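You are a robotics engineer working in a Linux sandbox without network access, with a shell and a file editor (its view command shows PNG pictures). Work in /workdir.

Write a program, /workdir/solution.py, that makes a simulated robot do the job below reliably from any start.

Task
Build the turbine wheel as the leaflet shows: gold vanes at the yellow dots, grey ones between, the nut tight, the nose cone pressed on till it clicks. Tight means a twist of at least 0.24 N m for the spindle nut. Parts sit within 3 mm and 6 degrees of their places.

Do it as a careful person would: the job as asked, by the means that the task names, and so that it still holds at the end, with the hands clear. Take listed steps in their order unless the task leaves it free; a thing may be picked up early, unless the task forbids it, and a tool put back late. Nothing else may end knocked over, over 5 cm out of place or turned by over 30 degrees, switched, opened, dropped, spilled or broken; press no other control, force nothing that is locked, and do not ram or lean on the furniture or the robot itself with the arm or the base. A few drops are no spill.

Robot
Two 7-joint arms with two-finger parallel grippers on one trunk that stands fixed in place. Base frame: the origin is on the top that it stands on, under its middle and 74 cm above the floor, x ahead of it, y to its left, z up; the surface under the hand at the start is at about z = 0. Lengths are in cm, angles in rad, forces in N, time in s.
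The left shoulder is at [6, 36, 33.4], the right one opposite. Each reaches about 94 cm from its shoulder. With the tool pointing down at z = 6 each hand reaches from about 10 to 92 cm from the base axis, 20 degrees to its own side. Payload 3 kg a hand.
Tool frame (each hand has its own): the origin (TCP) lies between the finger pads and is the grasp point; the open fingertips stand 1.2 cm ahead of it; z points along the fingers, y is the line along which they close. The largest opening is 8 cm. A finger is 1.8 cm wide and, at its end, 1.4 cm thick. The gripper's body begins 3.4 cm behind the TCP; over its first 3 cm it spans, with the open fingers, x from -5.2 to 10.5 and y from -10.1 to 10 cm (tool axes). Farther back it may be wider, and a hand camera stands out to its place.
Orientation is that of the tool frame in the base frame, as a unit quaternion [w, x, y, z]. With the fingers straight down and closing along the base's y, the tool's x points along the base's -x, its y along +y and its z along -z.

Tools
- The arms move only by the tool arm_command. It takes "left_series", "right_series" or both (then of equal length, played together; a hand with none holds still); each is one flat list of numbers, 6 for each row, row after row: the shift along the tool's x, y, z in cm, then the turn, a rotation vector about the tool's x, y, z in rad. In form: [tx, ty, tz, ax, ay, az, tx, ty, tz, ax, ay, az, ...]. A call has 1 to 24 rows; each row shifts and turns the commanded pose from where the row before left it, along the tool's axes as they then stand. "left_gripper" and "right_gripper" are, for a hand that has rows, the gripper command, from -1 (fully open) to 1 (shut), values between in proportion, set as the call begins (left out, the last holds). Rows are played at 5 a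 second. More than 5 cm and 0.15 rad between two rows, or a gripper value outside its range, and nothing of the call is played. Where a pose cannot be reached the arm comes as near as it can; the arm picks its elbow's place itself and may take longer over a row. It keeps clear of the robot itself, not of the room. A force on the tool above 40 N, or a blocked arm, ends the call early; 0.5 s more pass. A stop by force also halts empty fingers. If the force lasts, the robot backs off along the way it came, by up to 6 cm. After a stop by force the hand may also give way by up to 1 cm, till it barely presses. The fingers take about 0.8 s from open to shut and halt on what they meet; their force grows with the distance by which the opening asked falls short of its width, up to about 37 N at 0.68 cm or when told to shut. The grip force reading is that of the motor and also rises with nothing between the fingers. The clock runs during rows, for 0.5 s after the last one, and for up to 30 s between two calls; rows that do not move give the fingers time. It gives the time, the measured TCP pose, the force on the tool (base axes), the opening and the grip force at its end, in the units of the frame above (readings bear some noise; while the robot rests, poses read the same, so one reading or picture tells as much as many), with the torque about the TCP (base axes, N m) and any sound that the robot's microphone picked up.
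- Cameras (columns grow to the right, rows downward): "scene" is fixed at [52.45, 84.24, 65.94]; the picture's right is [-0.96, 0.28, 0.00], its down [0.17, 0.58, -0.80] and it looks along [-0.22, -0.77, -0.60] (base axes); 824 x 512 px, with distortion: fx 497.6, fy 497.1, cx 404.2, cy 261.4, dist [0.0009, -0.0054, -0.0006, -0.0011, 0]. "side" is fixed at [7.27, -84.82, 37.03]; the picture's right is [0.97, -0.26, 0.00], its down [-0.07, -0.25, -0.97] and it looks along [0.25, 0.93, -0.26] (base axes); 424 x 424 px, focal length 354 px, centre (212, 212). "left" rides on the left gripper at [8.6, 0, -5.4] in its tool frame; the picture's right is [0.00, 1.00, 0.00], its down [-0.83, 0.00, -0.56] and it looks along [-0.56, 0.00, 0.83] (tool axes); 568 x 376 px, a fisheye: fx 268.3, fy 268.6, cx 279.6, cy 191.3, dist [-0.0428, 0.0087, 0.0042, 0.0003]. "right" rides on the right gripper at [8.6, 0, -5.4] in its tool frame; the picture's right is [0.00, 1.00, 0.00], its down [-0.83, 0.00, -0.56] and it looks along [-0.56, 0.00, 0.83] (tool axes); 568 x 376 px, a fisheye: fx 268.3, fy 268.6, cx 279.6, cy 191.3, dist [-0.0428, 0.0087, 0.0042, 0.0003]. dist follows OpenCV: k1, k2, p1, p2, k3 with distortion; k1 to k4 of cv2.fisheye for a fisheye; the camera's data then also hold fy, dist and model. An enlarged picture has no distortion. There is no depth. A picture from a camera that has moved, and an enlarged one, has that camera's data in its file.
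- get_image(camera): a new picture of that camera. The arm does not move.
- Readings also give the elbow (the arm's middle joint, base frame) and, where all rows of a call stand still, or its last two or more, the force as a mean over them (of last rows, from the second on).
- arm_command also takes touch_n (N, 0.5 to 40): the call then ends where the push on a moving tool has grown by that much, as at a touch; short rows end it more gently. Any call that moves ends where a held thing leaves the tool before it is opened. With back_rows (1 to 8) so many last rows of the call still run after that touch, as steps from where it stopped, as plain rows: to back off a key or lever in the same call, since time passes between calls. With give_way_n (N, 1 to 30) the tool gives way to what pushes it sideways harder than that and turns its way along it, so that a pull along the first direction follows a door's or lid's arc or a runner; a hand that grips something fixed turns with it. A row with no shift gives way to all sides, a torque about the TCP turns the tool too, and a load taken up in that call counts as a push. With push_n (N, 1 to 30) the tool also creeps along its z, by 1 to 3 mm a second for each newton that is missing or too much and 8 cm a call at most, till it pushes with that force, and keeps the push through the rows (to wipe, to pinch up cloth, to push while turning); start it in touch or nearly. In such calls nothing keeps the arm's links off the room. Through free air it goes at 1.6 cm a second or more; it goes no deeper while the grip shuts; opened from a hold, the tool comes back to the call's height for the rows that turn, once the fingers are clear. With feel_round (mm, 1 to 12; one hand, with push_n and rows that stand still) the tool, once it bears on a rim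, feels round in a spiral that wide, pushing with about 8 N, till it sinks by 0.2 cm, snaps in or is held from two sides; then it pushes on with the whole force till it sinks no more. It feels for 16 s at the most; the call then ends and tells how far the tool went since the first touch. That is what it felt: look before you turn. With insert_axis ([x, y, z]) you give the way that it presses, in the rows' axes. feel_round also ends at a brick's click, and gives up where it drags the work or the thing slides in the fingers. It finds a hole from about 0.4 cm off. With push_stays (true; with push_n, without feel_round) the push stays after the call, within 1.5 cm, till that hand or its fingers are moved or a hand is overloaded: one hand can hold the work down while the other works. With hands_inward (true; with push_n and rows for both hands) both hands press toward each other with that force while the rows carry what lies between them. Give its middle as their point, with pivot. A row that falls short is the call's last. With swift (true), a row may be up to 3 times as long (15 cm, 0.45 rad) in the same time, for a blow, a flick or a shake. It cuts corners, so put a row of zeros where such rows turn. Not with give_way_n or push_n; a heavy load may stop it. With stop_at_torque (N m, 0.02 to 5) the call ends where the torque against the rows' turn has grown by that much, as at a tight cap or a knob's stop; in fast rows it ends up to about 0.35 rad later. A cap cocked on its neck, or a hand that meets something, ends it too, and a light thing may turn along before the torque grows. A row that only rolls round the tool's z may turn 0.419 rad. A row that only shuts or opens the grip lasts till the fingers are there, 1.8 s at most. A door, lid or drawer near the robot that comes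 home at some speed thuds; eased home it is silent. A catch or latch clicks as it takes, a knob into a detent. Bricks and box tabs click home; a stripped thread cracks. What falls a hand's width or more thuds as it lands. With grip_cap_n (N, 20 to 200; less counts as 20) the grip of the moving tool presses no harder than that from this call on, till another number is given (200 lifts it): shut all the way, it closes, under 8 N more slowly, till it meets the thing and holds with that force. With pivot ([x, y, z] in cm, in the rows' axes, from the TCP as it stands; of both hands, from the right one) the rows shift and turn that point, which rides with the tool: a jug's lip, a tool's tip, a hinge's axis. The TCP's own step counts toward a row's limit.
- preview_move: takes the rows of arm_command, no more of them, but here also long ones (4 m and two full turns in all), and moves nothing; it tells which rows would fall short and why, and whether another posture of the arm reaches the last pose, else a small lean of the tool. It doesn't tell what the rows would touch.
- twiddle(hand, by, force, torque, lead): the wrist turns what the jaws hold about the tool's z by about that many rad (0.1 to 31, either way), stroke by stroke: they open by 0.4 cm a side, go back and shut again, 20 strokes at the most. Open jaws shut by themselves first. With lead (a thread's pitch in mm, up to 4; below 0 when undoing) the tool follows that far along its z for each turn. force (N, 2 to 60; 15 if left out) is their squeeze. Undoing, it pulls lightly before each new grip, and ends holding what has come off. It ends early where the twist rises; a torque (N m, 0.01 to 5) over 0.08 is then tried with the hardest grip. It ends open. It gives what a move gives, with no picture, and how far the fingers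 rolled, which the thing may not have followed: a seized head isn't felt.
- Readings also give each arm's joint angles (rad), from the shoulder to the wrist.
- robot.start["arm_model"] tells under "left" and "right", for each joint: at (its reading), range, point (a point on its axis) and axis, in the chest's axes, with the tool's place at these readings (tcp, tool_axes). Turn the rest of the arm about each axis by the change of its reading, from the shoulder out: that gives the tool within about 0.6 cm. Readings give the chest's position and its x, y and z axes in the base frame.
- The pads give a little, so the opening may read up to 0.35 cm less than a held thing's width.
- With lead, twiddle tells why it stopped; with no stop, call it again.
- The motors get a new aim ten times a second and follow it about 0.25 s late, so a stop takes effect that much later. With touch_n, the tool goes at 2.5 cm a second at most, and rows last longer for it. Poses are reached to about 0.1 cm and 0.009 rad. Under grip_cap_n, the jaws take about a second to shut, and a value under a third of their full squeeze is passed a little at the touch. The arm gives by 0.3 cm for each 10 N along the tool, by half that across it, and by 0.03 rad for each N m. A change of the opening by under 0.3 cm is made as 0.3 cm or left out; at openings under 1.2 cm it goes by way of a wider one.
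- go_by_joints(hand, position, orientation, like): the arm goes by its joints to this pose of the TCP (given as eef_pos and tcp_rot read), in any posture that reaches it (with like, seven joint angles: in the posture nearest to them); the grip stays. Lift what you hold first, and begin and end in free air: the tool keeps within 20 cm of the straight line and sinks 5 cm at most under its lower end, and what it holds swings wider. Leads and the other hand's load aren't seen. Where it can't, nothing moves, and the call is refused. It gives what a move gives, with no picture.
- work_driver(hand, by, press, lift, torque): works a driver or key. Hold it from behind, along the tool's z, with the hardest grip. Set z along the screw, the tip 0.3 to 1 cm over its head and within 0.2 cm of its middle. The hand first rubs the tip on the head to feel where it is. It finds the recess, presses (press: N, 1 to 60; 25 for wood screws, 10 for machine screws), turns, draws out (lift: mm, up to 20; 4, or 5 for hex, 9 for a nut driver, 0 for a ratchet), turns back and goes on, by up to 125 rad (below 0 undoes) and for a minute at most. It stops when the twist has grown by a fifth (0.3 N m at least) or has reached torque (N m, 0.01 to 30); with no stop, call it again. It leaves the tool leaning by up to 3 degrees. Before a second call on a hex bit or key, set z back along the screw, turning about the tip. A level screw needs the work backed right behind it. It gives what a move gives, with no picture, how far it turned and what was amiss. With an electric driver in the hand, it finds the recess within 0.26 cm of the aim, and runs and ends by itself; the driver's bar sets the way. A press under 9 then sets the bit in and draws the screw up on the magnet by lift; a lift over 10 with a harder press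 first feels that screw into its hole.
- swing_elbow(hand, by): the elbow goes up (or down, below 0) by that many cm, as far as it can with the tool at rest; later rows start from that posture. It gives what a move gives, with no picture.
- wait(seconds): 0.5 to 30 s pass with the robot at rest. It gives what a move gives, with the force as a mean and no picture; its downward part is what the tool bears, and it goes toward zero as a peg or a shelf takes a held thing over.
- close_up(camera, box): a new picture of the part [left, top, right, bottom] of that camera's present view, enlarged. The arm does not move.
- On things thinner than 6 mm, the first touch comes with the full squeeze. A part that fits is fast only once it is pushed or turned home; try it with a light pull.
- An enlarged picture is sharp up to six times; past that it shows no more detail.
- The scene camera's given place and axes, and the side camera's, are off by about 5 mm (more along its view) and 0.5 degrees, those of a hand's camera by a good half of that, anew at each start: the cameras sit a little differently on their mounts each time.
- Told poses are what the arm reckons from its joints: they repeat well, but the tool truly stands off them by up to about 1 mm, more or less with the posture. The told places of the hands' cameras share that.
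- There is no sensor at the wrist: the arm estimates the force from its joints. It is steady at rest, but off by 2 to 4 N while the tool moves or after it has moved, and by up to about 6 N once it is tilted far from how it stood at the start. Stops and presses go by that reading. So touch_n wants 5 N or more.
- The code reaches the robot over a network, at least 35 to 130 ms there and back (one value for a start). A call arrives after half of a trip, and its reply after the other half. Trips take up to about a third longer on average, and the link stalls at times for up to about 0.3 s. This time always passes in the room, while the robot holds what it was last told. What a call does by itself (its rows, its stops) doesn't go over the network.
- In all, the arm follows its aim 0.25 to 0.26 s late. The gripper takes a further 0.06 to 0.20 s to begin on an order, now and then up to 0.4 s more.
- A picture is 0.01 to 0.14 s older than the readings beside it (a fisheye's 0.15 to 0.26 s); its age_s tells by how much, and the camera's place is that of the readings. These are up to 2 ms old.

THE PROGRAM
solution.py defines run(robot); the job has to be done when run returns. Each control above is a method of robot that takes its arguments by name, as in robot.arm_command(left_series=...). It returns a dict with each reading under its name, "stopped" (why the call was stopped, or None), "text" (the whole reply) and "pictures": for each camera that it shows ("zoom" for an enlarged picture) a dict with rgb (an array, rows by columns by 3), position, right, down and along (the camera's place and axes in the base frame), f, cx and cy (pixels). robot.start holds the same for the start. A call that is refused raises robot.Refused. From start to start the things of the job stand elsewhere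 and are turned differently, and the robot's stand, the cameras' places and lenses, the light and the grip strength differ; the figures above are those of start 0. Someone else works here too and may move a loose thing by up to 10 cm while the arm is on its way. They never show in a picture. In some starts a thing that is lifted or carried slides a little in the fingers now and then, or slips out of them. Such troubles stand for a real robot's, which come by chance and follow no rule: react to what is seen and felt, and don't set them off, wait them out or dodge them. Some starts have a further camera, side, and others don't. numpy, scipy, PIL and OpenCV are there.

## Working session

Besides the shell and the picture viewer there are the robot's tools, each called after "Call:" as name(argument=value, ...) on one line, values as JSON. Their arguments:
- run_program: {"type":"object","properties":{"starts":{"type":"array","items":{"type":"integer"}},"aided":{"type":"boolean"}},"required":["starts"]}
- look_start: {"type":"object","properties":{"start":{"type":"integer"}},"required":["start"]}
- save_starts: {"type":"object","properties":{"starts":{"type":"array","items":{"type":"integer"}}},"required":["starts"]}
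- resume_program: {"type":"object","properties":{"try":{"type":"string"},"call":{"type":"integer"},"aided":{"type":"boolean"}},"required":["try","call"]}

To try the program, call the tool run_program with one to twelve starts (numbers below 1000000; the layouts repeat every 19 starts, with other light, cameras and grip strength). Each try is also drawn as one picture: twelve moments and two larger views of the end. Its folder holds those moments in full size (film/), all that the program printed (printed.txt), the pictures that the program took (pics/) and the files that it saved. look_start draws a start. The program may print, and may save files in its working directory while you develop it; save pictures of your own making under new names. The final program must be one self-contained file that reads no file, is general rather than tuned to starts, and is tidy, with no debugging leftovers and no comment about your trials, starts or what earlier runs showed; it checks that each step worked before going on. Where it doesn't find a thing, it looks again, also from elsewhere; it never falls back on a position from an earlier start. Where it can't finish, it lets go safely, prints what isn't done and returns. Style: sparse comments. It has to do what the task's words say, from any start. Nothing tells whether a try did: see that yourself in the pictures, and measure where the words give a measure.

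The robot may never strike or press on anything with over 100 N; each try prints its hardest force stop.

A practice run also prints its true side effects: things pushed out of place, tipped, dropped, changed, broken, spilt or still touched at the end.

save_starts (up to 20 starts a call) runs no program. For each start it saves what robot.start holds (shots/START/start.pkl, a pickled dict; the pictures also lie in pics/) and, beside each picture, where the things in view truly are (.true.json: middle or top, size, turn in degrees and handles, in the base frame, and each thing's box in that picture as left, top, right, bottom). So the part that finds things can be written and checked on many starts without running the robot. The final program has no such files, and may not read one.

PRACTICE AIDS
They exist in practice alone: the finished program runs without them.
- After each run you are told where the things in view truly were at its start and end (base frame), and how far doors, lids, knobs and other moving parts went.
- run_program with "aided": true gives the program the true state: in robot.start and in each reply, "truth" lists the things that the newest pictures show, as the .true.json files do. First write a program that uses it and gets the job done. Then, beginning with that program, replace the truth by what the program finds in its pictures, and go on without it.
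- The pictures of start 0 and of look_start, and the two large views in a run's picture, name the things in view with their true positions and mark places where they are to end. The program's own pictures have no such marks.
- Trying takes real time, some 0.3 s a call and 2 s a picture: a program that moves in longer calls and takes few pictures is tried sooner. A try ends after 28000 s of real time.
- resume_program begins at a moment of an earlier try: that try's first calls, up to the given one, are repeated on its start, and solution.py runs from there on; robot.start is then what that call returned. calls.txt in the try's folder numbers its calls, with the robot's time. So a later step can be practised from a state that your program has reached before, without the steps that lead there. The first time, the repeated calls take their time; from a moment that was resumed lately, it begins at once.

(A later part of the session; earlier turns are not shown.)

Call:
run_program(starts=[35,36,37,38,41,42])

```text
start 35: the program ran to its end; ended at 2748 s after 1536 calls; force stops 0; side effects: none; picture: runs/038_start35/film.png
truly, at the start (base frame, cm): brass sleeve middle [7.4, 14.4, 0.8], turned -102.0 degrees; turbine disc middle [49.1, -6.9, 2.1], turned -12.0 degrees; gold turbine vane middle [26.3, 3.9, 1.1], turned 105.0 degrees; grey turbine vane middle [31.7, 2.4, 1.1], turned 92.0 degrees; gold turbine vane middle [42.8, 20.2, 1.1], turned 66.0 degrees; grey turbine vane middle [38.0, 1.8, 1.1], turned -42.0 degrees; gold turbine vane middle [48.9, 7.0, 1.1], turned 84.0 degrees; grey turbine vane middle [13.3, 5.4, 1.1], turned 117.0 degrees; gold turbine vane middle [44.2, -26.8, 1.1], turned -174.0 degrees; grey turbine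 vane middle [24.2, -24.4, 1.1], turned -59.0 degrees; gold turbine vane middle [50.2, -20.3, 1.1], turned -82.0 degrees; grey turbine vane middle [31.0, -35.9, 1.1], turned -95.0 degrees; gold turbine vane middle [21.2, -33.8, 1.1], turned -108.0 degrees; grey turbine vane middle [33.0, -26.1, 1.1], turned -110.0 degrees; cover plate middle [20.1, -8.4, 1.0], turned 19.0 degrees; thick washer middle [47.2, -37.6, 0.5], turned -134.0 degrees
truly, at the end (base frame, cm): brass sleeve middle [37.5, -10.0, 4.8], turned 169.0 degrees; turbine disc middle [37.5, -10.0, 7.7], turned -30.0 degrees; gold turbine vane middle [32.1, -11.4, 2.0], turned -133.0 degrees; grey turbine vane middle [31.7, 2.4, 1.1], turned 92.0 degrees; gold turbine vane middle [31.6, -6.6, 6.8], turned 150.0 degrees; grey turbine vane middle [60.1, 17.9, 1.1], turned 30.0 degrees; gold turbine vane middle [37.5, -3.1, 6.9], turned 90.0 degrees; grey turbine vane middle [13.3, 5.4, 1.1], turned 117.0 degrees; gold turbine vane middle [43.5, -13.4, 6.9], turned -30.0 degrees; grey turbine vane middle [24.2, -24.4, 1.1], turned -59.0 degrees; gold turbine vane middle [43.4, -6.6, 6.9], turned 30.0 degrees; grey turbine vane middle [31.0, -35.9, 1.1], turned -95.0 degrees; gold turbine vane middle [37.5, -16.9, 6.9], turned -90.0 degrees; grey turbine vane middle [33.0, -26.1, 1.1], turned -110.0 degrees; cover plate middle [20.1, -8.4, 1.0], turned 19.0 degrees; thick washer middle [47.2, -37.6, 0.5], turned -134.0 degrees
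Trying again: the gold vane needs another grip.
Trying again: the gold vane slipped out of the fingers.
Trying again: the gold vane is not in its seat.
Trying again: the gold vane slipped out of the fingers.
Trying again: the gold vane is not in its seat.
Trying again: a gold vane is nowhere to be seen.
Trying again: a gold vane is nowhere to be seen.
Trying again: a gold vane is nowhere to be seen.
Trying again: a gold vane is nowhere to be seen.
Trying again: a gold vane is nowhere to be seen.
Trying again: a gold vane is nowhere to be seen.
Trying again: a gold vane is nowhere to be seen.
Trying again: a gold vane is nowhere to be seen.
Trying again: a gold vane is nowhere to be seen.
Trying again: a gold vane is nowhere to be seen.
Trying again: a gold vane is nowhere to be seen.
Trying again: a gold vane is nowhere to be seen.
Trying again: a gold vane is nowhere to be seen.
Trying again: a gold vane is nowhere to be seen.
Trying again: a gold vane is nowhere to be seen.
Not finished: a gold vane is nowhere to be seen. Not done: gold vane, grey vane, cover plate, washer, nut, nose cone

start 36: the program ran to its end; ended at 3911 s after 2320 calls; force stops 0; side effects: none; picture: runs/038_start36/film.png
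truly, at the start (base frame, cm): brass sleeve middle [11.1, 24.4, 0.8], turned 64.0 degrees; turbine disc middle [48.5, 22.9, 2.1], turned 65.0 degrees; gold turbine vane middle [23.7, 11.2, 1.1], turned 148.0 degrees; grey turbine vane middle [32.3, 16.0, 1.1], turned 83.0 degrees; gold turbine vane middle [31.4, 25.2, 1.1], turned -172.0 degrees; grey turbine vane middle [44.1, 10.2, 1.1], turned 116.0 degrees; gold turbine vane middle [37.4, 25.5, 1.1], turned 88.0 degrees; grey turbine vane middle [18.4, 24.2, 1.1], turned 95.0 degrees; gold turbine vane middle [20.3, -13.8, 1.1], turned -95.0 degrees; grey turbine vane middle [28.5, -7.6, 1.1], turned -52.0 degrees; gold turbine vane middle [33.7, -16.7, 1.1], turned -55.0 degrees; grey turbine vane middle [30.3, -25.8, 1.1], turned -62.0 degrees; gold turbine vane middle [16.0, -23.7, 1.1], turned -125.0 degrees; grey turbine vane middle [39.5, -28.0, 1.1], turned -116.0 degrees; cover plate middle [48.8, -11.0, 1.0], turned -22.0 degrees; thick washer middle [12.4, -15.2, 0.5], turned 51.0 degrees
truly, at the end (base frame, cm): brass sleeve middle [37.5, 0.0, 4.8], turned -1.0 degrees; turbine disc middle [37.5, 0.0, 7.7], turned 28.0 degrees; gold turbine vane middle [52.0, 18.1, 1.1], turned 120.0 degrees; grey turbine vane middle [32.3, 16.0, 1.1], turned 83.0 degrees; gold turbine vane middle [37.2, -6.8, 6.9], turned -92.0 degrees; grey turbine vane middle [62.5, 31.1, 1.1], turned 148.0 degrees; gold turbine vane middle [31.4, -3.2, 6.8], turned -152.0 degrees; grey turbine vane middle [18.4, 24.2, 1.1], turned 95.0 degrees; gold turbine vane middle [43.7, 3.3, 7.7], turned 28.0 degrees; grey turbine vane middle [44.1, 22.1, 1.1], turned 58.0 degrees; gold turbine vane middle [48.1, -17.9, 1.1], turned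 -30.0 degrees; grey turbine vane middle [30.3, -25.8, 1.1], turned -62.0 degrees; gold turbine vane middle [31.7, 3.7, 6.9], turned 148.0 degrees; grey turbine vane middle [39.5, -28.0, 1.1], turned -116.0 degrees; cover plate middle [20.0, 10.0, 1.0], turned 7.0 degrees; thick washer middle [12.4, -15.2, 0.5], turned 51.0 degrees
Trying again: stopped (left hand): the held thing left the tool; the commanded pose is now the measured one.
Trying again: the disc slipped out of the fingers.
Trying again: the disc is not in its seat.
Trying again: the gold vane slipped out of the fingers.
Trying again: the gold vane is not in its seat.
Trying again: stopped (right hand): the held thing left the tool; the commanded pose is now the measured one.
Trying again: the gold vane slipped out of the fingers.
Trying again: the gold vane slipped out of the fingers.
Trying again: the gold vane is not in its seat.
Trying again: the gold vane needs another grip.
Trying again: the gold vane needs another grip.
Trying again: the gold vane slipped out of the fingers.
Trying again: the gold vane needs another grip.
Trying again: the gold vane was missed by the fingers.
Trying again: the grey vane slipped out of the fingers.
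Trying again: the grey vane is not in its seat.
Trying again: the gold vane slipped out of the fingers.
Trying again: stopped (left hand): the held thing left the tool; the commanded pose is now the measured one.
Trying again: the gold vane slipped out of the fingers.
Trying again: the gold vane is not in its seat.
Not finished: no headway. Not done: gold vane, grey vane, cover plate, washer, nut, nose cone

start 37: the program ran to its end; ended at 2723 s after 1510 calls; force stops 0; side effects: none; picture: runs/038_start37/film.png
truly, at the start (base frame, cm): brass sleeve middle [16.8, 7.2, 0.8], turned 163.0 degrees; turbine disc middle [53.2, 30.2, 2.1], turned 32.0 degrees; gold turbine vane middle [26.8, 6.6, 1.1], turned 54.0 degrees; grey turbine vane middle [31.0, 14.7, 1.1], turned -51.0 degrees; gold turbine vane middle [18.3, 21.1, 1.1], turned 75.0 degrees; grey turbine vane middle [45.2, 8.7, 1.1], turned 97.0 degrees; gold turbine vane middle [49.1, 16.1, 1.1], turned 67.0 degrees; grey turbine vane middle [38.0, 15.8, 1.1], turned 68.0 degrees; gold turbine vane middle [25.8, -6.8, 1.1], turned -79.0 degrees; grey turbine vane middle [29.3, -14.6, 1.1], turned -93.0 degrees; gold turbine vane middle [49.3, -7.9, 1.1], turned -107.0 degrees; grey turbine vane middle [17.6, -22.1, 1.1], turned -109.0 degrees; gold turbine vane middle [31.6, -22.2, 1.1], turned -67.0 degrees; grey turbine vane middle [45.3, -16.2, 1.1], turned -105.0 degrees; cover plate middle [57.1, -30.9, 1.0], turned 12.0 degrees; thick washer middle [26.3, -37.6, 0.5], turned 22.0 degrees
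truly, at the end (base frame, cm): brass sleeve middle [37.5, 0.1, 4.8], turned 122.0 degrees; turbine disc middle [37.5, 0.0, 7.7], turned 90.0 degrees; gold turbine vane middle [37.5, -6.8, 6.8], turned -90.0 degrees; grey turbine vane middle [31.0, 14.7, 1.1], turned -51.0 degrees; gold turbine vane middle [31.6, 3.5, 6.8], turned 150.0 degrees; grey turbine vane middle [52.0, -17.9, 1.1], turned 150.0 degrees; gold turbine vane middle [43.5, 3.5, 6.8], turned 30.0 degrees; grey turbine vane middle [38.0, 15.8, 1.1], turned 68.0 degrees; gold turbine vane middle [37.5, 6.9, 6.8], turned 90.0 degrees; grey turbine vane middle [29.3, -14.6, 1.1], turned -93.0 degrees; gold turbine vane middle [43.5, -3.4, 6.9], turned -30.0 degrees; grey turbine vane middle [17.6, -22.1, 1.1], turned -109.0 degrees; gold turbine vane middle [40.5, -4.8, 2.0], turned -20.0 degrees; grey turbine vane middle [45.3, -16.2, 1.1], turned -105.0 degrees; cover plate middle [57.1, -30.9, 1.0], turned 12.0 degrees; thick washer middle [26.3, -37.6, 0.5], turned 22.0 degrees
Trying again: the gold vane is not where it was.
Trying again: the gold vane slipped out of the fingers.
Trying again: the gold vane is not in its seat.
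Trying again: the gold vane slipped out of the fingers.
Trying again: the gold vane is not in its seat.
Trying again: a gold vane is nowhere to be seen.
Trying again: a gold vane is nowhere to be seen.
Trying again: a gold vane is nowhere to be seen.
Trying again: a gold vane is nowhere to be seen.
Trying again: a gold vane is nowhere to be seen.
Trying again: a gold vane is nowhere to be seen.
Trying again: a gold vane is nowhere to be seen.
Trying again: a gold vane is nowhere to be seen.
Trying again: a gold vane is nowhere to be seen.
Trying again: a gold vane is nowhere to be seen.
Trying again: a gold vane is nowhere to be seen.
Trying again: a gold vane is nowhere to be seen.
Trying again: a gold vane is nowhere to be seen.
Trying again: a gold vane is nowhere to be seen.
Trying again: a gold vane is nowhere to be seen.
Not finished: a gold vane is nowhere to be seen. Not done: gold vane, grey vane, cover plate, washer, nut, nose cone

start 38: the program ran to its end; ended at 2877 s after 1573 calls; force stops 0; side effects: none; picture: runs/038_start38/film.png
truly, at the start (base frame, cm): brass sleeve middle [45.7, 44.4, 0.8], turned -49.0 degrees; turbine disc middle [47.7, 18.6, 2.1], turned 90.0 degrees; gold turbine vane middle [23.7, 4.4, 1.1], turned 67.0 degrees; grey turbine vane middle [24.1, 18.2, 1.1], turned 117.0 degrees; gold turbine vane middle [30.2, 15.6, 1.1], turned 81.0 degrees; grey turbine vane middle [36.1, 14.3, 1.1], turned 101.0 degrees; gold turbine vane middle [35.0, 28.6, 1.1], turned 54.0 degrees; grey turbine vane middle [11.5, 15.5, 1.1], turned 126.0 degrees; gold turbine vane middle [18.1, -10.5, 1.1], turned -117.0 degrees; grey turbine vane middle [25.9, -5.8, 1.1], turned -109.0 degrees; gold turbine vane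 middle [47.4, -5.1, 1.1], turned -127.0 degrees; grey turbine vane middle [33.4, -13.5, 1.1], turned -56.0 degrees; gold turbine vane middle [30.4, -24.6, 1.1], turned -128.0 degrees; grey turbine vane middle [37.2, -29.1, 1.1], turned -86.0 degrees; cover plate middle [47.4, -20.4, 1.0], turned -8.0 degrees; thick washer middle [13.0, -18.9, 0.5], turned -145.0 degrees
truly, at the end (base frame, cm): brass sleeve middle [37.5, 0.0, 4.8], turned -36.0 degrees; turbine disc middle [37.5, 0.0, 7.7], turned 90.0 degrees; gold turbine vane middle [31.5, 3.5, 6.9], turned 152.0 degrees; grey turbine vane middle [24.1, 18.2, 1.1], turned 117.0 degrees; gold turbine vane middle [37.4, -6.8, 6.9], turned -90.0 degrees; grey turbine vane middle [36.1, 14.3, 1.1], turned 101.0 degrees; gold turbine vane middle [43.5, 3.4, 6.9], turned 29.0 degrees; grey turbine vane middle [11.5, 15.5, 1.1], turned 126.0 degrees; gold turbine vane middle [37.5, 6.9, 6.9], turned 90.0 degrees; grey turbine vane middle [48.0, 22.0, 1.1], turned 31.0 degrees; gold turbine vane middle [43.4, -3.4, 6.9], turned -30.0 degrees; grey turbine vane middle [52.0, 34.0, 1.1], turned 0.0 degrees; gold turbine vane middle [31.5, -3.4, 6.8], turned -150.0 degrees; grey turbine vane middle [37.2, -29.1, 1.1], turned -86.0 degrees; cover plate middle [47.4, -20.4, 1.0], turned -8.0 degrees; thick washer middle [13.0, -18.9, 0.5], turned -145.0 degrees
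Trying again: the gold vane was missed by the fingers.
Trying again: the gold vane slipped out of the fingers.
Trying again: the gold vane is not in its seat.
Trying again: the gold vane needs another grip.
Trying again: the gold vane slipped out of the fingers.
Trying again: the gold vane slipped out of the fingers.
Trying again: the gold vane is not in its seat.
Trying again: a gold vane is nowhere to be seen.
Trying again: a gold vane is nowhere to be seen.
Trying again: a gold vane is nowhere to be seen.
Trying again: a gold vane is nowhere to be seen.
Trying again: a gold vane is nowhere to be seen.
Trying again: a gold vane is nowhere to be seen.
Trying again: a gold vane is nowhere to be seen.
Trying again: a gold vane is nowhere to be seen.
Trying again: a gold vane is nowhere to be seen.
Trying again: a gold vane is nowhere to be seen.
Trying again: a gold vane is nowhere to be seen.
Trying again: a gold vane is nowhere to be seen.
Trying again: a gold vane is nowhere to be seen.
Trying again: a gold vane is nowhere to be seen.
Trying again: a gold vane is nowhere to be seen.
Not finished: a gold vane is nowhere to be seen. Not done: gold vane, grey vane, cover plate, washer, nut, nose cone

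start 41: the program ran to its end; ended at 2582 s after 1449 calls; force stops 0; side effects: none; picture: runs/038_start41/film.png
truly, at the start (base frame, cm): brass sleeve middle [55.8, 30.4, 0.8], turned 151.0 degrees; turbine disc middle [48.8, 18.0, 2.1], turned -106.0 degrees; gold turbine vane middle [21.9, 5.0, 1.1], turned 54.0 degrees; grey turbine vane middle [29.5, 8.7, 1.1], turned 85.0 degrees; gold turbine vane middle [31.8, 25.9, 1.1], turned 80.0 degrees; grey turbine vane middle [35.5, 13.8, 1.1], turned -72.0 degrees; gold turbine vane middle [38.0, 27.5, 1.1], turned 92.0 degrees; grey turbine vane middle [25.8, 21.3, 1.1], turned 106.0 degrees; gold turbine vane middle [31.6, -14.0, 1.1], turned -75.0 degrees; grey turbine vane middle [16.3, -11.9, 1.1], turned -109.0 degrees; gold turbine vane middle [37.1, -13.6, 1.1], turned -83.0 degrees; grey turbine vane middle [32.2, -23.2, 1.1], turned -85.0 degrees; gold turbine vane middle [22.8, -21.3, 1.1], turned 85.0 degrees; grey turbine vane middle [38.3, -22.6, 1.1], turned -100.0 degrees; cover plate middle [49.9, -11.2, 1.0], turned -9.0 degrees; thick washer middle [26.4, -33.7, 0.5], turned 42.0 degrees
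truly, at the end (base frame, cm): brass sleeve middle [37.5, 0.1, 4.8], turned 90.0 degrees; turbine disc middle [37.5, 0.0, 7.7], turned 30.0 degrees; gold turbine vane middle [43.4, -3.5, 6.8], turned -30.0 degrees; grey turbine vane middle [39.9, 38.0, 1.1], turned -120.0 degrees; gold turbine vane middle [44.8, 3.1, 2.7], turned -59.0 degrees; grey turbine vane middle [40.0, -33.9, 1.1], turned 121.0 degrees; gold turbine vane middle [37.5, -6.9, 7.5], turned -90.0 degrees; grey turbine vane middle [25.8, 21.3, 1.1], turned 106.0 degrees; gold turbine vane middle [31.6, -3.5, 6.9], turned -150.0 degrees; grey turbine vane middle [16.3, -11.9, 1.1], turned -109.0 degrees; gold turbine vane middle [37.5, 6.8, 6.9], turned 90.0 degrees; grey turbine vane middle [32.2, -23.2, 1.1], turned -85.0 degrees; gold turbine vane middle [43.5, 3.4, 6.8], turned 30.0 degrees; grey turbine vane middle [38.3, -22.6, 1.1], turned -100.0 degrees; cover plate middle [49.9, -11.2, 1.0], turned -9.0 degrees; thick washer middle [26.4, -33.7, 0.5], turned 42.0 degrees
Trying again: the gold vane slipped out of the fingers.
Trying again: the gold vane is not in its seat.
Trying again: a gold vane is nowhere to be seen.
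Trying again: a gold vane is nowhere to be seen.
Trying again: a gold vane is nowhere to be seen.
Trying again: a gold vane is nowhere to be seen.
Trying again: a gold vane is nowhere to be seen.
Trying again: a gold vane is nowhere to be seen.
Trying again: a gold vane is nowhere to be seen.
Trying again: a gold vane is nowhere to be seen.
Trying again: a gold vane is nowhere to be seen.
Trying again: a gold vane is nowhere to be seen.
Trying again: a gold vane is nowhere to be seen.
Trying again: a gold vane is nowhere to be seen.
Trying again: a gold vane is nowhere to be seen.
Trying again: a gold vane is nowhere to be seen.
Trying again: a gold vane is nowhere to be seen.
Not finished: a gold vane is nowhere to be seen. Not done: gold vane, grey vane, cover plate, washer, nut, nose cone

start 42: the program ran to its end; ended at 4127 s after 2430 calls; force stops 0; side effects: none; picture: runs/038_start42/film.png
truly, at the start (base frame, cm): brass sleeve middle [23.8, 55.5, 0.8], turned 79.0 degrees; turbine disc middle [49.6, 39.5, 2.1], turned 0.0 degrees; gold turbine vane middle [28.6, 18.7, 1.1], turned 111.0 degrees; grey turbine vane middle [18.8, 20.2, 1.1], turned -160.0 degrees; gold turbine vane middle [30.6, 35.9, 1.1], turned 108.0 degrees; grey turbine vane middle [47.0, 27.2, 1.1], turned 104.0 degrees; gold turbine vane middle [39.3, 25.6, 1.1], turned -66.0 degrees; grey turbine vane middle [38.7, 41.2, 1.1], turned 122.0 degrees; gold turbine vane middle [23.9, 2.0, 1.1], turned -76.0 degrees; grey turbine vane middle [19.1, -5.5, 1.1], turned -82.0 degrees; gold turbine vane middle [34.5, -6.8, 1.1], turned -15.0 degrees; grey turbine vane middle [31.9, -14.3, 1.1], turned -89.0 degrees; gold turbine vane middle [12.5, -9.8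, 1.1], turned -115.0 degrees; grey turbine vane middle [23.8, -16.5, 1.1], turned -92.0 degrees; cover plate middle [49.1, 5.3, 1.0], turned -167.0 degrees; thick washer middle [46.2, -14.1, 0.5], turned -11.0 degrees
truly, at the end (base frame, cm): brass sleeve middle [37.5, 10.0, 4.8], turned -161.0 degrees; turbine disc middle [37.5, 10.0, 7.7], turned -26.0 degrees; gold turbine vane middle [28.6, 18.7, 1.1], turned 111.0 degrees; grey turbine vane middle [36.1, -22.0, 1.1], turned -60.0 degrees; gold turbine vane middle [30.6, 35.9, 1.1], turned 108.0 degrees; grey turbine vane middle [47.0, 27.2, 1.1], turned 104.0 degrees; gold turbine vane middle [59.9, -26.0, 1.2], turned -141.0 degrees; grey turbine vane middle [38.7, 41.2, 1.1], turned 122.0 degrees; gold turbine vane middle [43.8, 6.9, 7.2], turned -26.0 degrees; grey turbine vane middle [19.1, -5.5, 1.1], turned -82.0 degrees; gold turbine vane middle [43.2, 13.9, 6.9], turned 34.0 degrees; grey turbine vane middle [31.9, -14.3, 1.1], turned -89.0 degrees; gold turbine vane middle [12.5, -9.8, 1.1], turned -115.0 degrees; grey turbine vane middle [23.8, -16.5, 1.1], turned -92.0 degrees; cover plate middle [44.0, -30.0, 1.0], turned -19.0 degrees; thick washer middle [46.2, -14.1, 0.5], turned -11.0 degrees
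Trying again: the gold vane was missed by the fingers.
Trying again: the gold vane slipped out of the fingers.
Trying again: the gold vane is not in its seat.
Trying again: the gold vane needs another grip.
Trying again: the gold vane slipped out of the fingers.
Trying again: the gold vane is not in its seat.
Trying again: the gold vane needs another grip.
Not finished: no headway. Not done: gold vane, grey vane, cover plate, washer, nut, nose cone
```

```bash
cd /workdir && ls && wc -l src/*.py && cat src/h_job.py
```

```text
dev
pics
runs
shots
solution.py
src
src_v1
src_v2
src_v3
start0
  180 src/a_geom.py
  185 src/b_parts.py
   92 src/c_arm.py
   91 src/d_space.py
  256 src/e_vision.py
  219 src/f_hand.py
  138 src/g_bench.py
  480 src/h_job.py
 1641 total


Pick = namedtuple('Pick', 'reach thing place grip path')
Put = namedtuple('Put', 'reach seat place path')
Builder = namedtuple('Builder', 'effort hand grip')
TAKE_GAP, LEAVE_GAP, TOUCH, SURE = 1.3, 0.75, 8, 0.62
# How far a held part may have slid: the jaws leave it only one plane to move in.
HELD = np.array([0.15, 0.1, 0.1, 0.02, 0.04, 0.05])
SLID = np.array([1, 0.1, 1, 0.02, 0.5, 0.05])
PLACED = np.array([0.1, 0.1, 0.06, 0.003, 0.003, 0.01])
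MOUNTED = np.array([0.1, 0.1, 0.06, 0.01, 0.01, 0.06])
SEATED = np.array([0.15, 0.1, 0.5, 0.05, 0.05, 0.05])
SLIDES = nudges((0, 0.9, 0.13), (2, 0.9, 0.13), (4, 0.5, 0.07))
STRAYS = raised(nudges((0, 4.5, 0.18), (1, 4.5, 0.18)), 0.2)
HANGS = raised(nudges((0, 0.6, 0.3), (1, 0.6, 0.3), (2, 2.8, 0.2), (3, 0.3, 0.15), (4, 0.3, 0.15)), 2.8)


def cost_of(pick):
    return pick.reach.cost + 0.5 * lean_of(pick.path[-1])


class Job(Bench):
    def __init__(self, robot):
        super().__init__(robot)
        self.robot = robot
        self.hosts, self.taken, self.to_check, self.target = {}, {}, [], None

    def seat_place(self, kind, seat):
        return self.hosts[kind.host].place @ kind.seats[seat]

    def seated(self, kind, seat):
        return Thing(kind, self.seat_place(kind, seat) @ (DROOP if kind.shape is VANE else np.eye(4)))

    def free_seats(self, kind):
        return [seat for seat in range(len(kind.seats)) if (kind, seat) not in self.taken]

    def unfinished(self):
        return [kind for kind in ORDER if self.free_seats(kind)]

    def finished_wheel(self):
        things = [self.hosts[STAND]] + [self.seated(kind, seat) for kind in ORDER for seat in range(len(kind.seats))]
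        return np.vstack([self.room.leaflet] + [level(apply(t.place, t.kind.shape.skin), 0) for t in things])

    def off_axis(self, point):
        return norm((point - self.hosts[STAND].middle)[..., :2])

    def holder(self):
        return next((hand for hand in self.hands if hand.load), None)

    def ways_down(self, hand, kind, place, hold, scenery):
        """The best straight way between a hover and a hold on a part that stands at this place."""
        tool, load = place @ hold.tool, Thing(kind, inv(hold.tool))
        boxes, on_wheel = hand_boxes(hold.width + TAKE_GAP, load), Thing(kind, place).aloft
        for out in [(0, 0, 8), (0, 0, 13)] if on_wheel else [(0, 0, 8), -9 * tool[:3, 2], (0, 0, 13)]:
            path = [pose(s * np.array(out)) @ tool for s in np.linspace(1, 0, 9)]
            reach = hand.reach(path, boxes[:-1], scenery, boxes)
            if reach and (on_wheel or box_gap(np.array(path[:-1]), boxes[-1:], scenery) > 0.1):
                return reach, path
        return None, None

    def picks(self, thing, grips, hands, scenery=None):
        scenery = self.room.scenery(without=thing) if scenery is None else scenery
        for hold, hand, spin in product(grips, hands, thing.kind.spins if thing.upright else [np.eye(4)]):
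            place = thing.place @ spin
            reach, path = self.ways_down(hand, thing.kind, place, hold, scenery)
            if reach:
                yield Pick(reach, thing, place, hold, path)

    def way_in(self, kind, place, held):
        """The tool's straight way from its hover to where it lets a part go at this place."""
        tool = place @ inv(held)
        end = max(tool[2, 3] + 0.03, LET_GO.get(kind, 0))
        start = tool[2, 3] + (4.2 + 5 * lean_of(tool) if kind.shape is VANE else SPINDLE_TIP + 2.6 - place[2, 3])
        return [at_height(tool, z) for z in np.linspace(start, end, 7)]

    def puts(self, hand, kind, hold):
        load, scenery = Thing(kind, inv(hold.tool)), self.room.scenery()
        boxes = hand_boxes(hold.width + LEAVE_GAP, load)
        for seat, spin in product(self.free_seats(kind), kind.spins):
            place = self.seat_place(kind, seat) @ spin
            path = self.way_in(kind, place, load.place)
            reach = hand.reach(path, boxes[:-1], scenery, boxes)
            if reach:
                yield Put(reach, seat, place, path)

    def builders(self, kind):
        """The hands and grips with which a part of this kind can be brought to a free seat, the best first."""
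        efforts = [Builder(min((put.reach.cost for put in self.puts(hand, kind, hold)), default=np.inf)
                           + 3 * lean_of(hold.tool), hand, hold) for hand, hold in product(self.hands, kind.grips)]
        return sorted((b for b in efforts if b.effort < np.inf), key=lambda b: b.effort)

    def best_shift(self, things):
        """The best pick that serves to move one of these parts, or to turn it toward the right way up."""
        picks = []
        for rank, thing in product((0, 1), things):
            best = min(map(cost_of, picks), default=np.inf)
            for grips in thing.spare_grips()[rank:rank + 1] if best > (1.5, 2.5)[rank] else ():
                picks += self.picks(thing, grips, self.hands)
        return min(picks, key=cost_of, default=None)

    def plan(self, kind):
        """The next pick. It builds a part in, unless it is much safer to move the part first."""
        things, builders = [t for t in self.room.loose if t.kind is kind], self.builders(kind)
        if not builders:
            raise Setback(f'the seat of the {kind.name} is out of reach')
        options = [(b.effort - builders[0].effort + pick.reach.cost, pick) for b, t in product(builders, things)
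                   if t.upright for pick in self.picks(t, [b.grip], [b.hand])]
        ways = {t: len({pick.reach.hand for _, pick in options if pick.thing is t}) for t in things}
        cost, pick = min(options, key=lambda o: o[0] + 0.3 * ways[o[1].thing], default=(np.inf, None))
        shift = self.best_shift([t for t in things if not ways[t]] or things) if cost > 3 else None
        if shift and cost_of(shift) + 2 < cost:
            return shift
        if not pick:
            self.to_check += [t.middle for t in things]
            raise Setback(f'the {kind.name} is out of reach')
        return pick

    def lost(self, kind, near, what):
        """The setback of a part that has to be looked for anew, and may have fallen over."""
        self.upset.add(kind)
        self.to_check.append(near)
        return Setback(f'the {kind.name} {what}')

    def check_load(self, hand):
        if hand.load and hand.opening < hand.grip.width - 0.7:
            kind, hand.load = hand.load.kind, None
            if self.off_axis(hand.tool[:3, 3]) > 18:
                self.target = None
            raise self.lost(kind, hand.tool[:2, 3], 'slipped out of the fingers')

    def take(self, pick):
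        hand, thing, kind = pick.reach.hand, pick.thing, pick.thing.kind
        hand.jaws(pick.grip.width + TAKE_GAP)
        hand.go(pick.reach)
        view = hand.look(thing.middle, kind.radius + 2)
        place = recognise(view, Thing(kind, pick.place), self.room.built, kind in self.upset)
        others = [t for t in self.room.built + self.room.loose if t is not thing]
        if place is None or view.share(kind.colour, Thing(kind, place), others) < 0.25:
            self.room.loose.remove(thing)
            raise self.lost(kind, thing.middle, 'is not where it was')
        thing.place = place
        path = np.array([place @ inv(pick.place) @ T for T in pick.path])
        gap = self.room.hand_gap(path, hand_boxes(hand.opening), self.room.scenery(without=thing))
        if gap < FINE - 0.15 or norm(offset(pick.place, place)[3:]) > 0.4:
            raise Setback(f'the {kind.name} needs another grip')
        hand.steer(path[0])
        reply = hand.steer(path[4], step=2)
        if not reply['stopped']:
            reply = hand.steer(path[-1], step=0.4, touch_n=TOUCH)
        if not reply['stopped']:
            hand.jaws(0)
            if abs(hand.opening - pick.grip.width + 0.1) < 0.25:
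                held = inv(hand.tool) @ place
                held[1, 3] = inv(pick.grip.tool)[1, 3]
                hand.load, hand.grip = Thing(kind, held), pick.grip
                self.room.loose.remove(thing)
            else:
                hand.jaws(pick.grip.width + TAKE_GAP)
        hand.slide(path[0], step=1.5)
        if not hand.load:
            raise self.lost(kind, thing.middle, 'was missed by the fingers')
        self.check_load(hand)

    def spare_spots(self, kind, scenery):
        """Places on bare mat, the roomy ones that both arms reach with ease first."""
        bare = cv2.distanceTransform(np.uint8(self.mat > 0), cv2.DIST_L2, 3)
        spots = self.cells[::4, ::4][bare[::4, ::4] > kind.radius + 2]
        free = cdist(spots, scenery[:, :3]).min(1) - kind.radius
        reach = cdist(spots[:, :2], [hand.arm.shoulder[:2] for hand in self.hands])
        lacks = [32 - reach.min(1), 0.3 * (reach.max(1) - 65), 24 - norm(spots), 7 - free, 22 - self.off_axis(spots)]
        awkward = np.maximum(lacks, 0).sum(0)
        usable = (free > 2.5) & (self.off_axis(spots) > 12 + kind.radius)
        return spots[usable][np.argsort(awkward[usable])]

    def way_aside(self, hand):
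        """Where the held part can be stood so that it is easy to take up again, and the way there."""
        kind, scenery = hand.load.kind, self.room.scenery()
        hold, later = Grip(inv(hand.load.place), hand.grip.width), np.vstack([scenery, self.finished_wheel()])
        rest = kind.grounded(hand.grip.lay)
        rest = raised(rest, max(0.05, lowest_tcp(lean_of(rest @ hold.tool)) - (rest @ hold.tool)[2, 3]))
        grips = {b.hand: [b.grip] for b in self.builders(kind)[::-1]}

        def next_cost(thing, taker):
            holds = grips.get(taker, []) if thing.upright else thing.spare_grips()[0]
            return min((pick.reach.cost for pick in self.picks(thing, holds, [taker], later)), default=8)

        best = (np.inf, None, None, None)
        for i, spot in enumerate(self.spare_spots(kind, scenery)[:100]):
            for yaw in ROUND:
                place = flat(*spot, yaw) @ rest
                reach, path = self.ways_down(hand, kind, place, hold, scenery)
                if reach and reach.cost < best[0]:
                    thing = Thing(kind, flat(*spot, yaw_of(place)) if tilt_of(place) < 0.5 else place)
                    costs = [next_cost(thing, taker) for taker in self.hands]
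                    best = min(best, (reach.cost + min(costs) + 0.2 * max(costs), thing, reach, path), key=lambda o: o[0])
            if best[0] < 2.5 + 0.1 * i:
                break
        if best[0] == np.inf:
            raise Setback(f'there is no room to put the {kind.name} down')
        return best[1:]

    def set_aside(self, hand):
        thing, reach, path = self.way_aside(hand)
        self.target = None
        hand.go(reach)
        self.check_load(hand)
        hand.slide(path[4], step=2)
        hand.slide(path[-1], step=0.3, touch_n=TOUCH)
        self.check_load(hand)
        if norm(hand.tool[:3, 3] - path[-1][:3, 3]) > 1:
            hand.slide(path[0], step=1.5)
            self.mat[norm(self.cells - thing.place[:3, 3]) < 3] = -1
            raise Setback(f'something is in the way of the {thing.kind.name}')
        hand.load = None
        hand.jaws(hand.grip.width + TAKE_GAP)
        self.room.loose.append(thing)
        self.to_check.append(thing.middle)
        hand.slide(path[0], step=1.5)

    def see_load(self, hand, view):
        """Measures how the part sits in the fingers now."""
        load = hand.load
        guess = view.tool @ load.place
        firm = view.fit(load.kind.shape, guess, HELD, reaches=(10, 6, 4, 3))
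        slid = view.locate(load.kind.shape, guess, SLIDES, SLID)
        fit = slid if slid.score > firm.score + 0.06 else firm
        if fit.score < 0.3:
            raise Setback(f'the {load.kind.name} is not to be made out in the fingers')
        load.place = inv(view.tool) @ fit.place

    def see_host(self, kind, view):
        host = self.hosts[kind.host]
        screens = [t for t in self.room.built if t is not host]
        if view.hand.load:
            screens.append(Thing(kind, view.tool @ view.hand.load.place))
        fit = view.fit(host.kind.shape, host.place, PLACED if host.kind is STAND else MOUNTED, screens)
        return fit.place if fit.score > 0.25 else host.place

    def look_over(self, hand, kind):
        """One picture of both the fingers and the wheel."""
        eye, host = (hand.tool @ hand.mount)[:3, 3], self.hosts[kind.host].place
        P = np.vstack([apply(hand.tool @ hand.load.place, kind.shape.skin) if hand.load else hand.tool[:3, 3],
                       apply(host, level(polygon(5.5, 12), 1))]) - eye
        P /= norm(P)[:, None]
        middle = (P.min(0) + P.max(0)) / 2
        return hand.look(eye + middle, norm(middle) * np.tan(np.arccos((P @ middle).min() / norm(middle)) + 0.04))

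    def line_up(self, hand, put):
        """Corrects the hover till the part is seen right over its seat. Gives the way in."""
        kind = hand.load.kind
        spin = inv(self.hosts[kind.host].place) @ put.place
        for _ in range(4):
            view = self.look_over(hand, kind)
            self.check_load(hand)
            self.see_load(hand, view)
            path = np.array(self.way_in(kind, self.see_host(kind, view) @ spin, hand.load.place))
            if self.room.hand_gap(path, hand_boxes(hand.opening + LEAVE_GAP), self.room.scenery()) < 0:
                break
            error = offset(view.tool, path[0])
            hand.steer(path[0], step=1)
            if norm(error[:3]) < 0.3 and norm(error[3:]) < 0.05:
                return path
        raise Setback(f'the {kind.name} does not line up')

    def choose_put(self, hand):
        """Seats that the other hand cannot reach go first. The nut needs room for the wrist to roll both ways."""
        kind = hand.load.kind
        puts = list(self.puts(hand, kind, hand.grip))
        if not puts:
            raise Setback(f'no seat is in reach with this hold on the {kind.name}')
        rival = {put.seat for put in self.puts(hand.other, kind, hand.grip)} if len(kind.seats) > 1 else ()
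        return min(puts, key=lambda p: p.reach.cost + (p.seat in rival) + (kind is NUT) * abs(p.reach.posture[6] + 0.8))

    def fit_in(self, hand):
        kind, put = hand.load.kind, self.choose_put(hand)
        self.target = kind, put.seat
        hand.go(put.reach)
        self.check_load(hand)
        path, hand.heard = self.line_up(hand, put), ''
        for _ in range(2):
            reply = hand.steer(path[-1], step=0.25, touch_n=TOUCH)
            self.check_load(hand)
            if not reply['stopped'] or hand.tool[2, 3] - path[-1, 2, 3] < 0.45:
                break
        else:
            hand.slide(path[0], step=1)
            raise Setback(f'the {kind.name} caught on the way in')
        centred = path[-1] @ hand.load.place @ kind.grips[0].tool
        hand.load = None
        hand.jaws(hand.grip.width + LEAVE_GAP)
        tight = kind is not NUT or self.screw_nut(hand, centred)
        hand.slide(at_height(hand.aim, path[0, 2, 3]), step=1.5)
        clicked = kind is not CONE or self.press_cone(hand, centred)
        hand.jaws(8)
        self.inspect(self.look_over(hand, kind), tight and clicked)

    def screw_nut(self, hand, centred):
        """Runs the nut down, lightly at first. True once it is felt to be tight."""
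        hand.slide(at_height(centred, LET_GO[NUT]), step=0.3, touch_n=TOUCH)
        for squeeze in (15, 15, 40, 40, 40, 40):
            reply = hand.call('twiddle', hand=hand.name, by=31, force=squeeze, torque=TIGHT + 0.04, lead=PITCH_MM)
            hand.aim, reached = hand.tool, 'rose to the torque' in (reply['stopped'] or '')
            if squeeze > 15 and (self.nut_twist(hand, at_height(centred, NUT.seats[0][2, 3] + 1.45)) >= TIGHT or reached):
                return True
        return False

    def nut_twist(self, hand, centred):
        """The twist that the nut bears in slow strokes with the full grip."""
        loose, twists = hand.grip.width + LEAVE_GAP, []
        hand.jaws(loose)
        hand.slide(centred, step=0.3)
        for _ in range(3):
            hand.slide(centred @ flat(0, 0, 0, -0.15))
            hand.jaws(0)
            on_nut = hand.opening > hand.grip.width - 0.7
            hand.slide(centred @ flat(0, 0, 0, 0.15), turn=0.04)
            twist = hand.twist
            hand.jaws(loose)
            twists.append((twist - hand.twist) * on_nut)
        return np.median(twists)

    def press_cone(self, hand, centred):
        """Presses on the cone's tip with the shut fingers, harder step by step, till it clicks."""
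        tip = at_height(centred, CONE.seats[0][2, 3] + CONE.high[2] + 1.4)
        hand.slide(raised(tip, 2.5))
        hand.jaws(0)
        for push in (28, 32, 35):
            if 'snap' in hand.heard:
                break
            hand.slide(tip, step=0.2, touch_n=TOUCH)
            start, unloaded = hand.aim, hand.force[2]
            for depth in np.arange(0.15, 2.3, 0.15):
                reply = hand.slide(raised(start, -depth), step=0.1)
                if reply['stopped'] or 'snap' in hand.heard or hand.force[2] - unloaded > push:
                    break
            hand.slide(raised(tip, 2.5), step=1)
        return 'snap' in hand.heard

    def seat_view(self, kind, seat, side):
        """A close, slanting view of a seat and of the table below it."""
        thing = self.seated(kind, seat)
        yaws = yaw_of(thing.place) + side * np.linspace(0.3, 0.9 if kind.shape is VANE else 2.5, 6)
        return self.view_of(thing.middle - [0, 0, 2 * (kind.shape is VANE)], 25, 11, (-0.3, 0, 0.4), yaws)

    def evidence(self, view, kind, fit):
        """From 0 to 1, by edges and colour. Bare metal mirrors the mat, so half its own colour is enough."""
        return 0.8 * fit.score + 0.4 * min(view.share(kind.colour, Thing(kind, fit.place), self.room.built), 0.5)

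    def seen_home(self, view, kind, seat):
        wanted = self.see_host(kind, view) @ inv(self.hosts[kind.host].place) @ self.seated(kind, seat).place
        fit = view.locate(kind.shape, wanted, nudges((2, 0.2, 0.1)), SEATED, self.room.built)
        error = offset(wanted, fit.place)
        return self.evidence(view, kind, fit) > SURE and norm(error[:3]) < 0.27 and norm(error[3:5]) < 0.09

    def seen_astray(self, views, kind, seat):
        """The part, if these views agree that it hangs above its seat or lies below it."""
        home, screens, best = self.seated(kind, seat).place, self.room.built, (SURE, [])
        guesses = [(home, HANGS)]
        if kind.shape is VANE:
            below = apply(home, (1.5, 0, 0))[:2]
            lies = [flat(*below, 0, yaw) @ rest for yaw in np.arange(24) * PI / 12 for rest in kind.rests]
            guesses += [(lie, inv(lie) @ STRAYS @ lie) for lie in lies]
        for view, (guess, moves) in product(views, guesses):
            place = view.locate(kind.shape, guess, moves, ASKEW, screens).place
            fits = [v.fit(kind.shape, place, SEATED, screens) for v in views]
            shown = max(v.clear(apply(place, kind.shape.skin), screens).mean() for v in views)
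            merit = min(self.evidence(v, kind, fit) for v, fit in zip(views, fits)) - 0.4 * max(0.7 - shown, 0)
            best = max(best, (merit, [Thing(kind, fits[-1].place)]), key=lambda o: o[0])
        return best[1]

    def inspect(self, view, fast):
        """Looks for the part that was on its way to the target seat. fast: it needs no more turning or pressing."""
        (kind, seat), self.target, views = self.target, None, []
        for side in (0, 1, -1):
            view = self.seat_view(kind, seat, side) if side else view
            if view and (fast or kind is NUT) and self.seen_home(view, kind, seat):
                self.hosts[kind] = self.seated(kind, seat)
                self.room.built.append(self.hosts[kind])
                if not fast:
                    raise GiveUp('the nut does not come tight')
                self.taken[kind, seat] = self.hosts[kind]
                return
            views += [view] if view and side else []
        self.room.loose += self.seen_astray(views, kind, seat)
        raise self.lost(kind, self.seated(kind, seat).middle, 'is not in its seat')

    def unseat(self, thing):
        """Counts the nearest seated vane above a part as loose again, so that it is taken out. False if there is none."""
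        above = {key: norm((t.middle - thing.middle)[:2]) for key, t in self.taken.items() if t.kind.shape is VANE}
        key = min(above, key=above.get, default=None)
        if not key or above[key] > 8 or not self.free_seats(COVER):
            return False
        self.room.built.remove(self.taken[key])
        self.room.loose.append(self.taken.pop(key))
        return True

    def make_room(self):
        """Takes up a part that is astray on the wheel, or that the wheel would put out of reach. False if there is none."""
        wheel = self.finished_wheel()
        near = [t for t in self.room.loose if t.kind not in (SLEEVE, DISC) and self.off_axis(t.middle) < 24 and not t.aloft]
        cramped = [t for t in near if not (t.upright and any(self.picks(t, t.kind.grips, self.hands, wheel)))]
        for thing in [t for t in self.room.loose if t.aloft] + cramped:
            shift = self.best_shift([thing])
            if shift:
                self.take(shift)
                return True
        return any(map(self.unseat, cramped))

    def fetch(self, kind):
        if not any(t.kind is kind for t in self.room.loose):
            self.upset.add(kind)
            self.search([kind], self.spots())
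        if not any(t.kind is kind for t in self.room.loose):
            raise Setback(f'a {kind.name} is nowhere to be seen')
        self.take(self.plan(kind))

    def next_step(self, fumbles):
        """Disposes of the held part, or looks into what is in doubt, or takes the next part up."""
        hand = self.holder()
        if hand:
            self.check_load(hand)
            buildable = any(hand.grip is hold for hold in hand.load.kind.grips)
            (self.fit_in if buildable and fumbles < 2 else self.set_aside)(hand)
        elif self.target:
            self.inspect(None, self.target[0] not in (NUT, CONE))
        elif self.to_check:
            self.look_again(self.to_check.pop())
        elif not self.make_room():
            self.fetch(self.unfinished()[0])

    def build(self):
        self.survey()
        self.hosts[STAND] = self.room.built[0]
        self.hosts[DISC] = self.seated(DISC, 0)
        setbacks, fumbles = Counter(), 0
        for _ in range(300):
            if not self.unfinished():
                return
            try:
                self.next_step(fumbles)
                fumbles = 0
            except (Setback, self.robot.Refused) as setback:
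                setbacks[len(self.taken)] += 1
                if setbacks[len(self.taken)] > 15:
                    raise GiveUp(setback)
                print(f'Trying again: {setback}.')
                fumbles += 1
                for hand in self.hands:
                    hand.note_failure()
        raise GiveUp('no headway')

    def let_go(self, hand):
        """Stands what a hand still holds on the mat, or else on whatever is right below it."""
        for _ in range(3):
            with suppress(Setback, self.robot.Refused):
                if hand.load:
                    self.set_aside(hand)
        if hand.load:
            start, hand.load = hand.aim, None
            hand.slide(at_height(start, 1.5), touch_n=TOUCH)
            hand.jaws(hand.grip.width + LEAVE_GAP)
            hand.slide(start)

    def withdraw(self):
        for hand in self.hands:
            self.let_go(hand)
        for hand, park in product(self.hands, PARKS):
            with suppress(Setback, self.robot.Refused):
                if hand.park is None:
                    hand.go_park(park)


def run(robot):
    job = Job(robot)
    try:
        job.build()
        print('The turbine wheel is built.')
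    except (GiveUp, Setback, robot.Refused) as reason:
        print(f'Not finished: {reason}. Not done:', ', '.join(kind.name for kind in job.unfinished()))
    job.withdraw()
```

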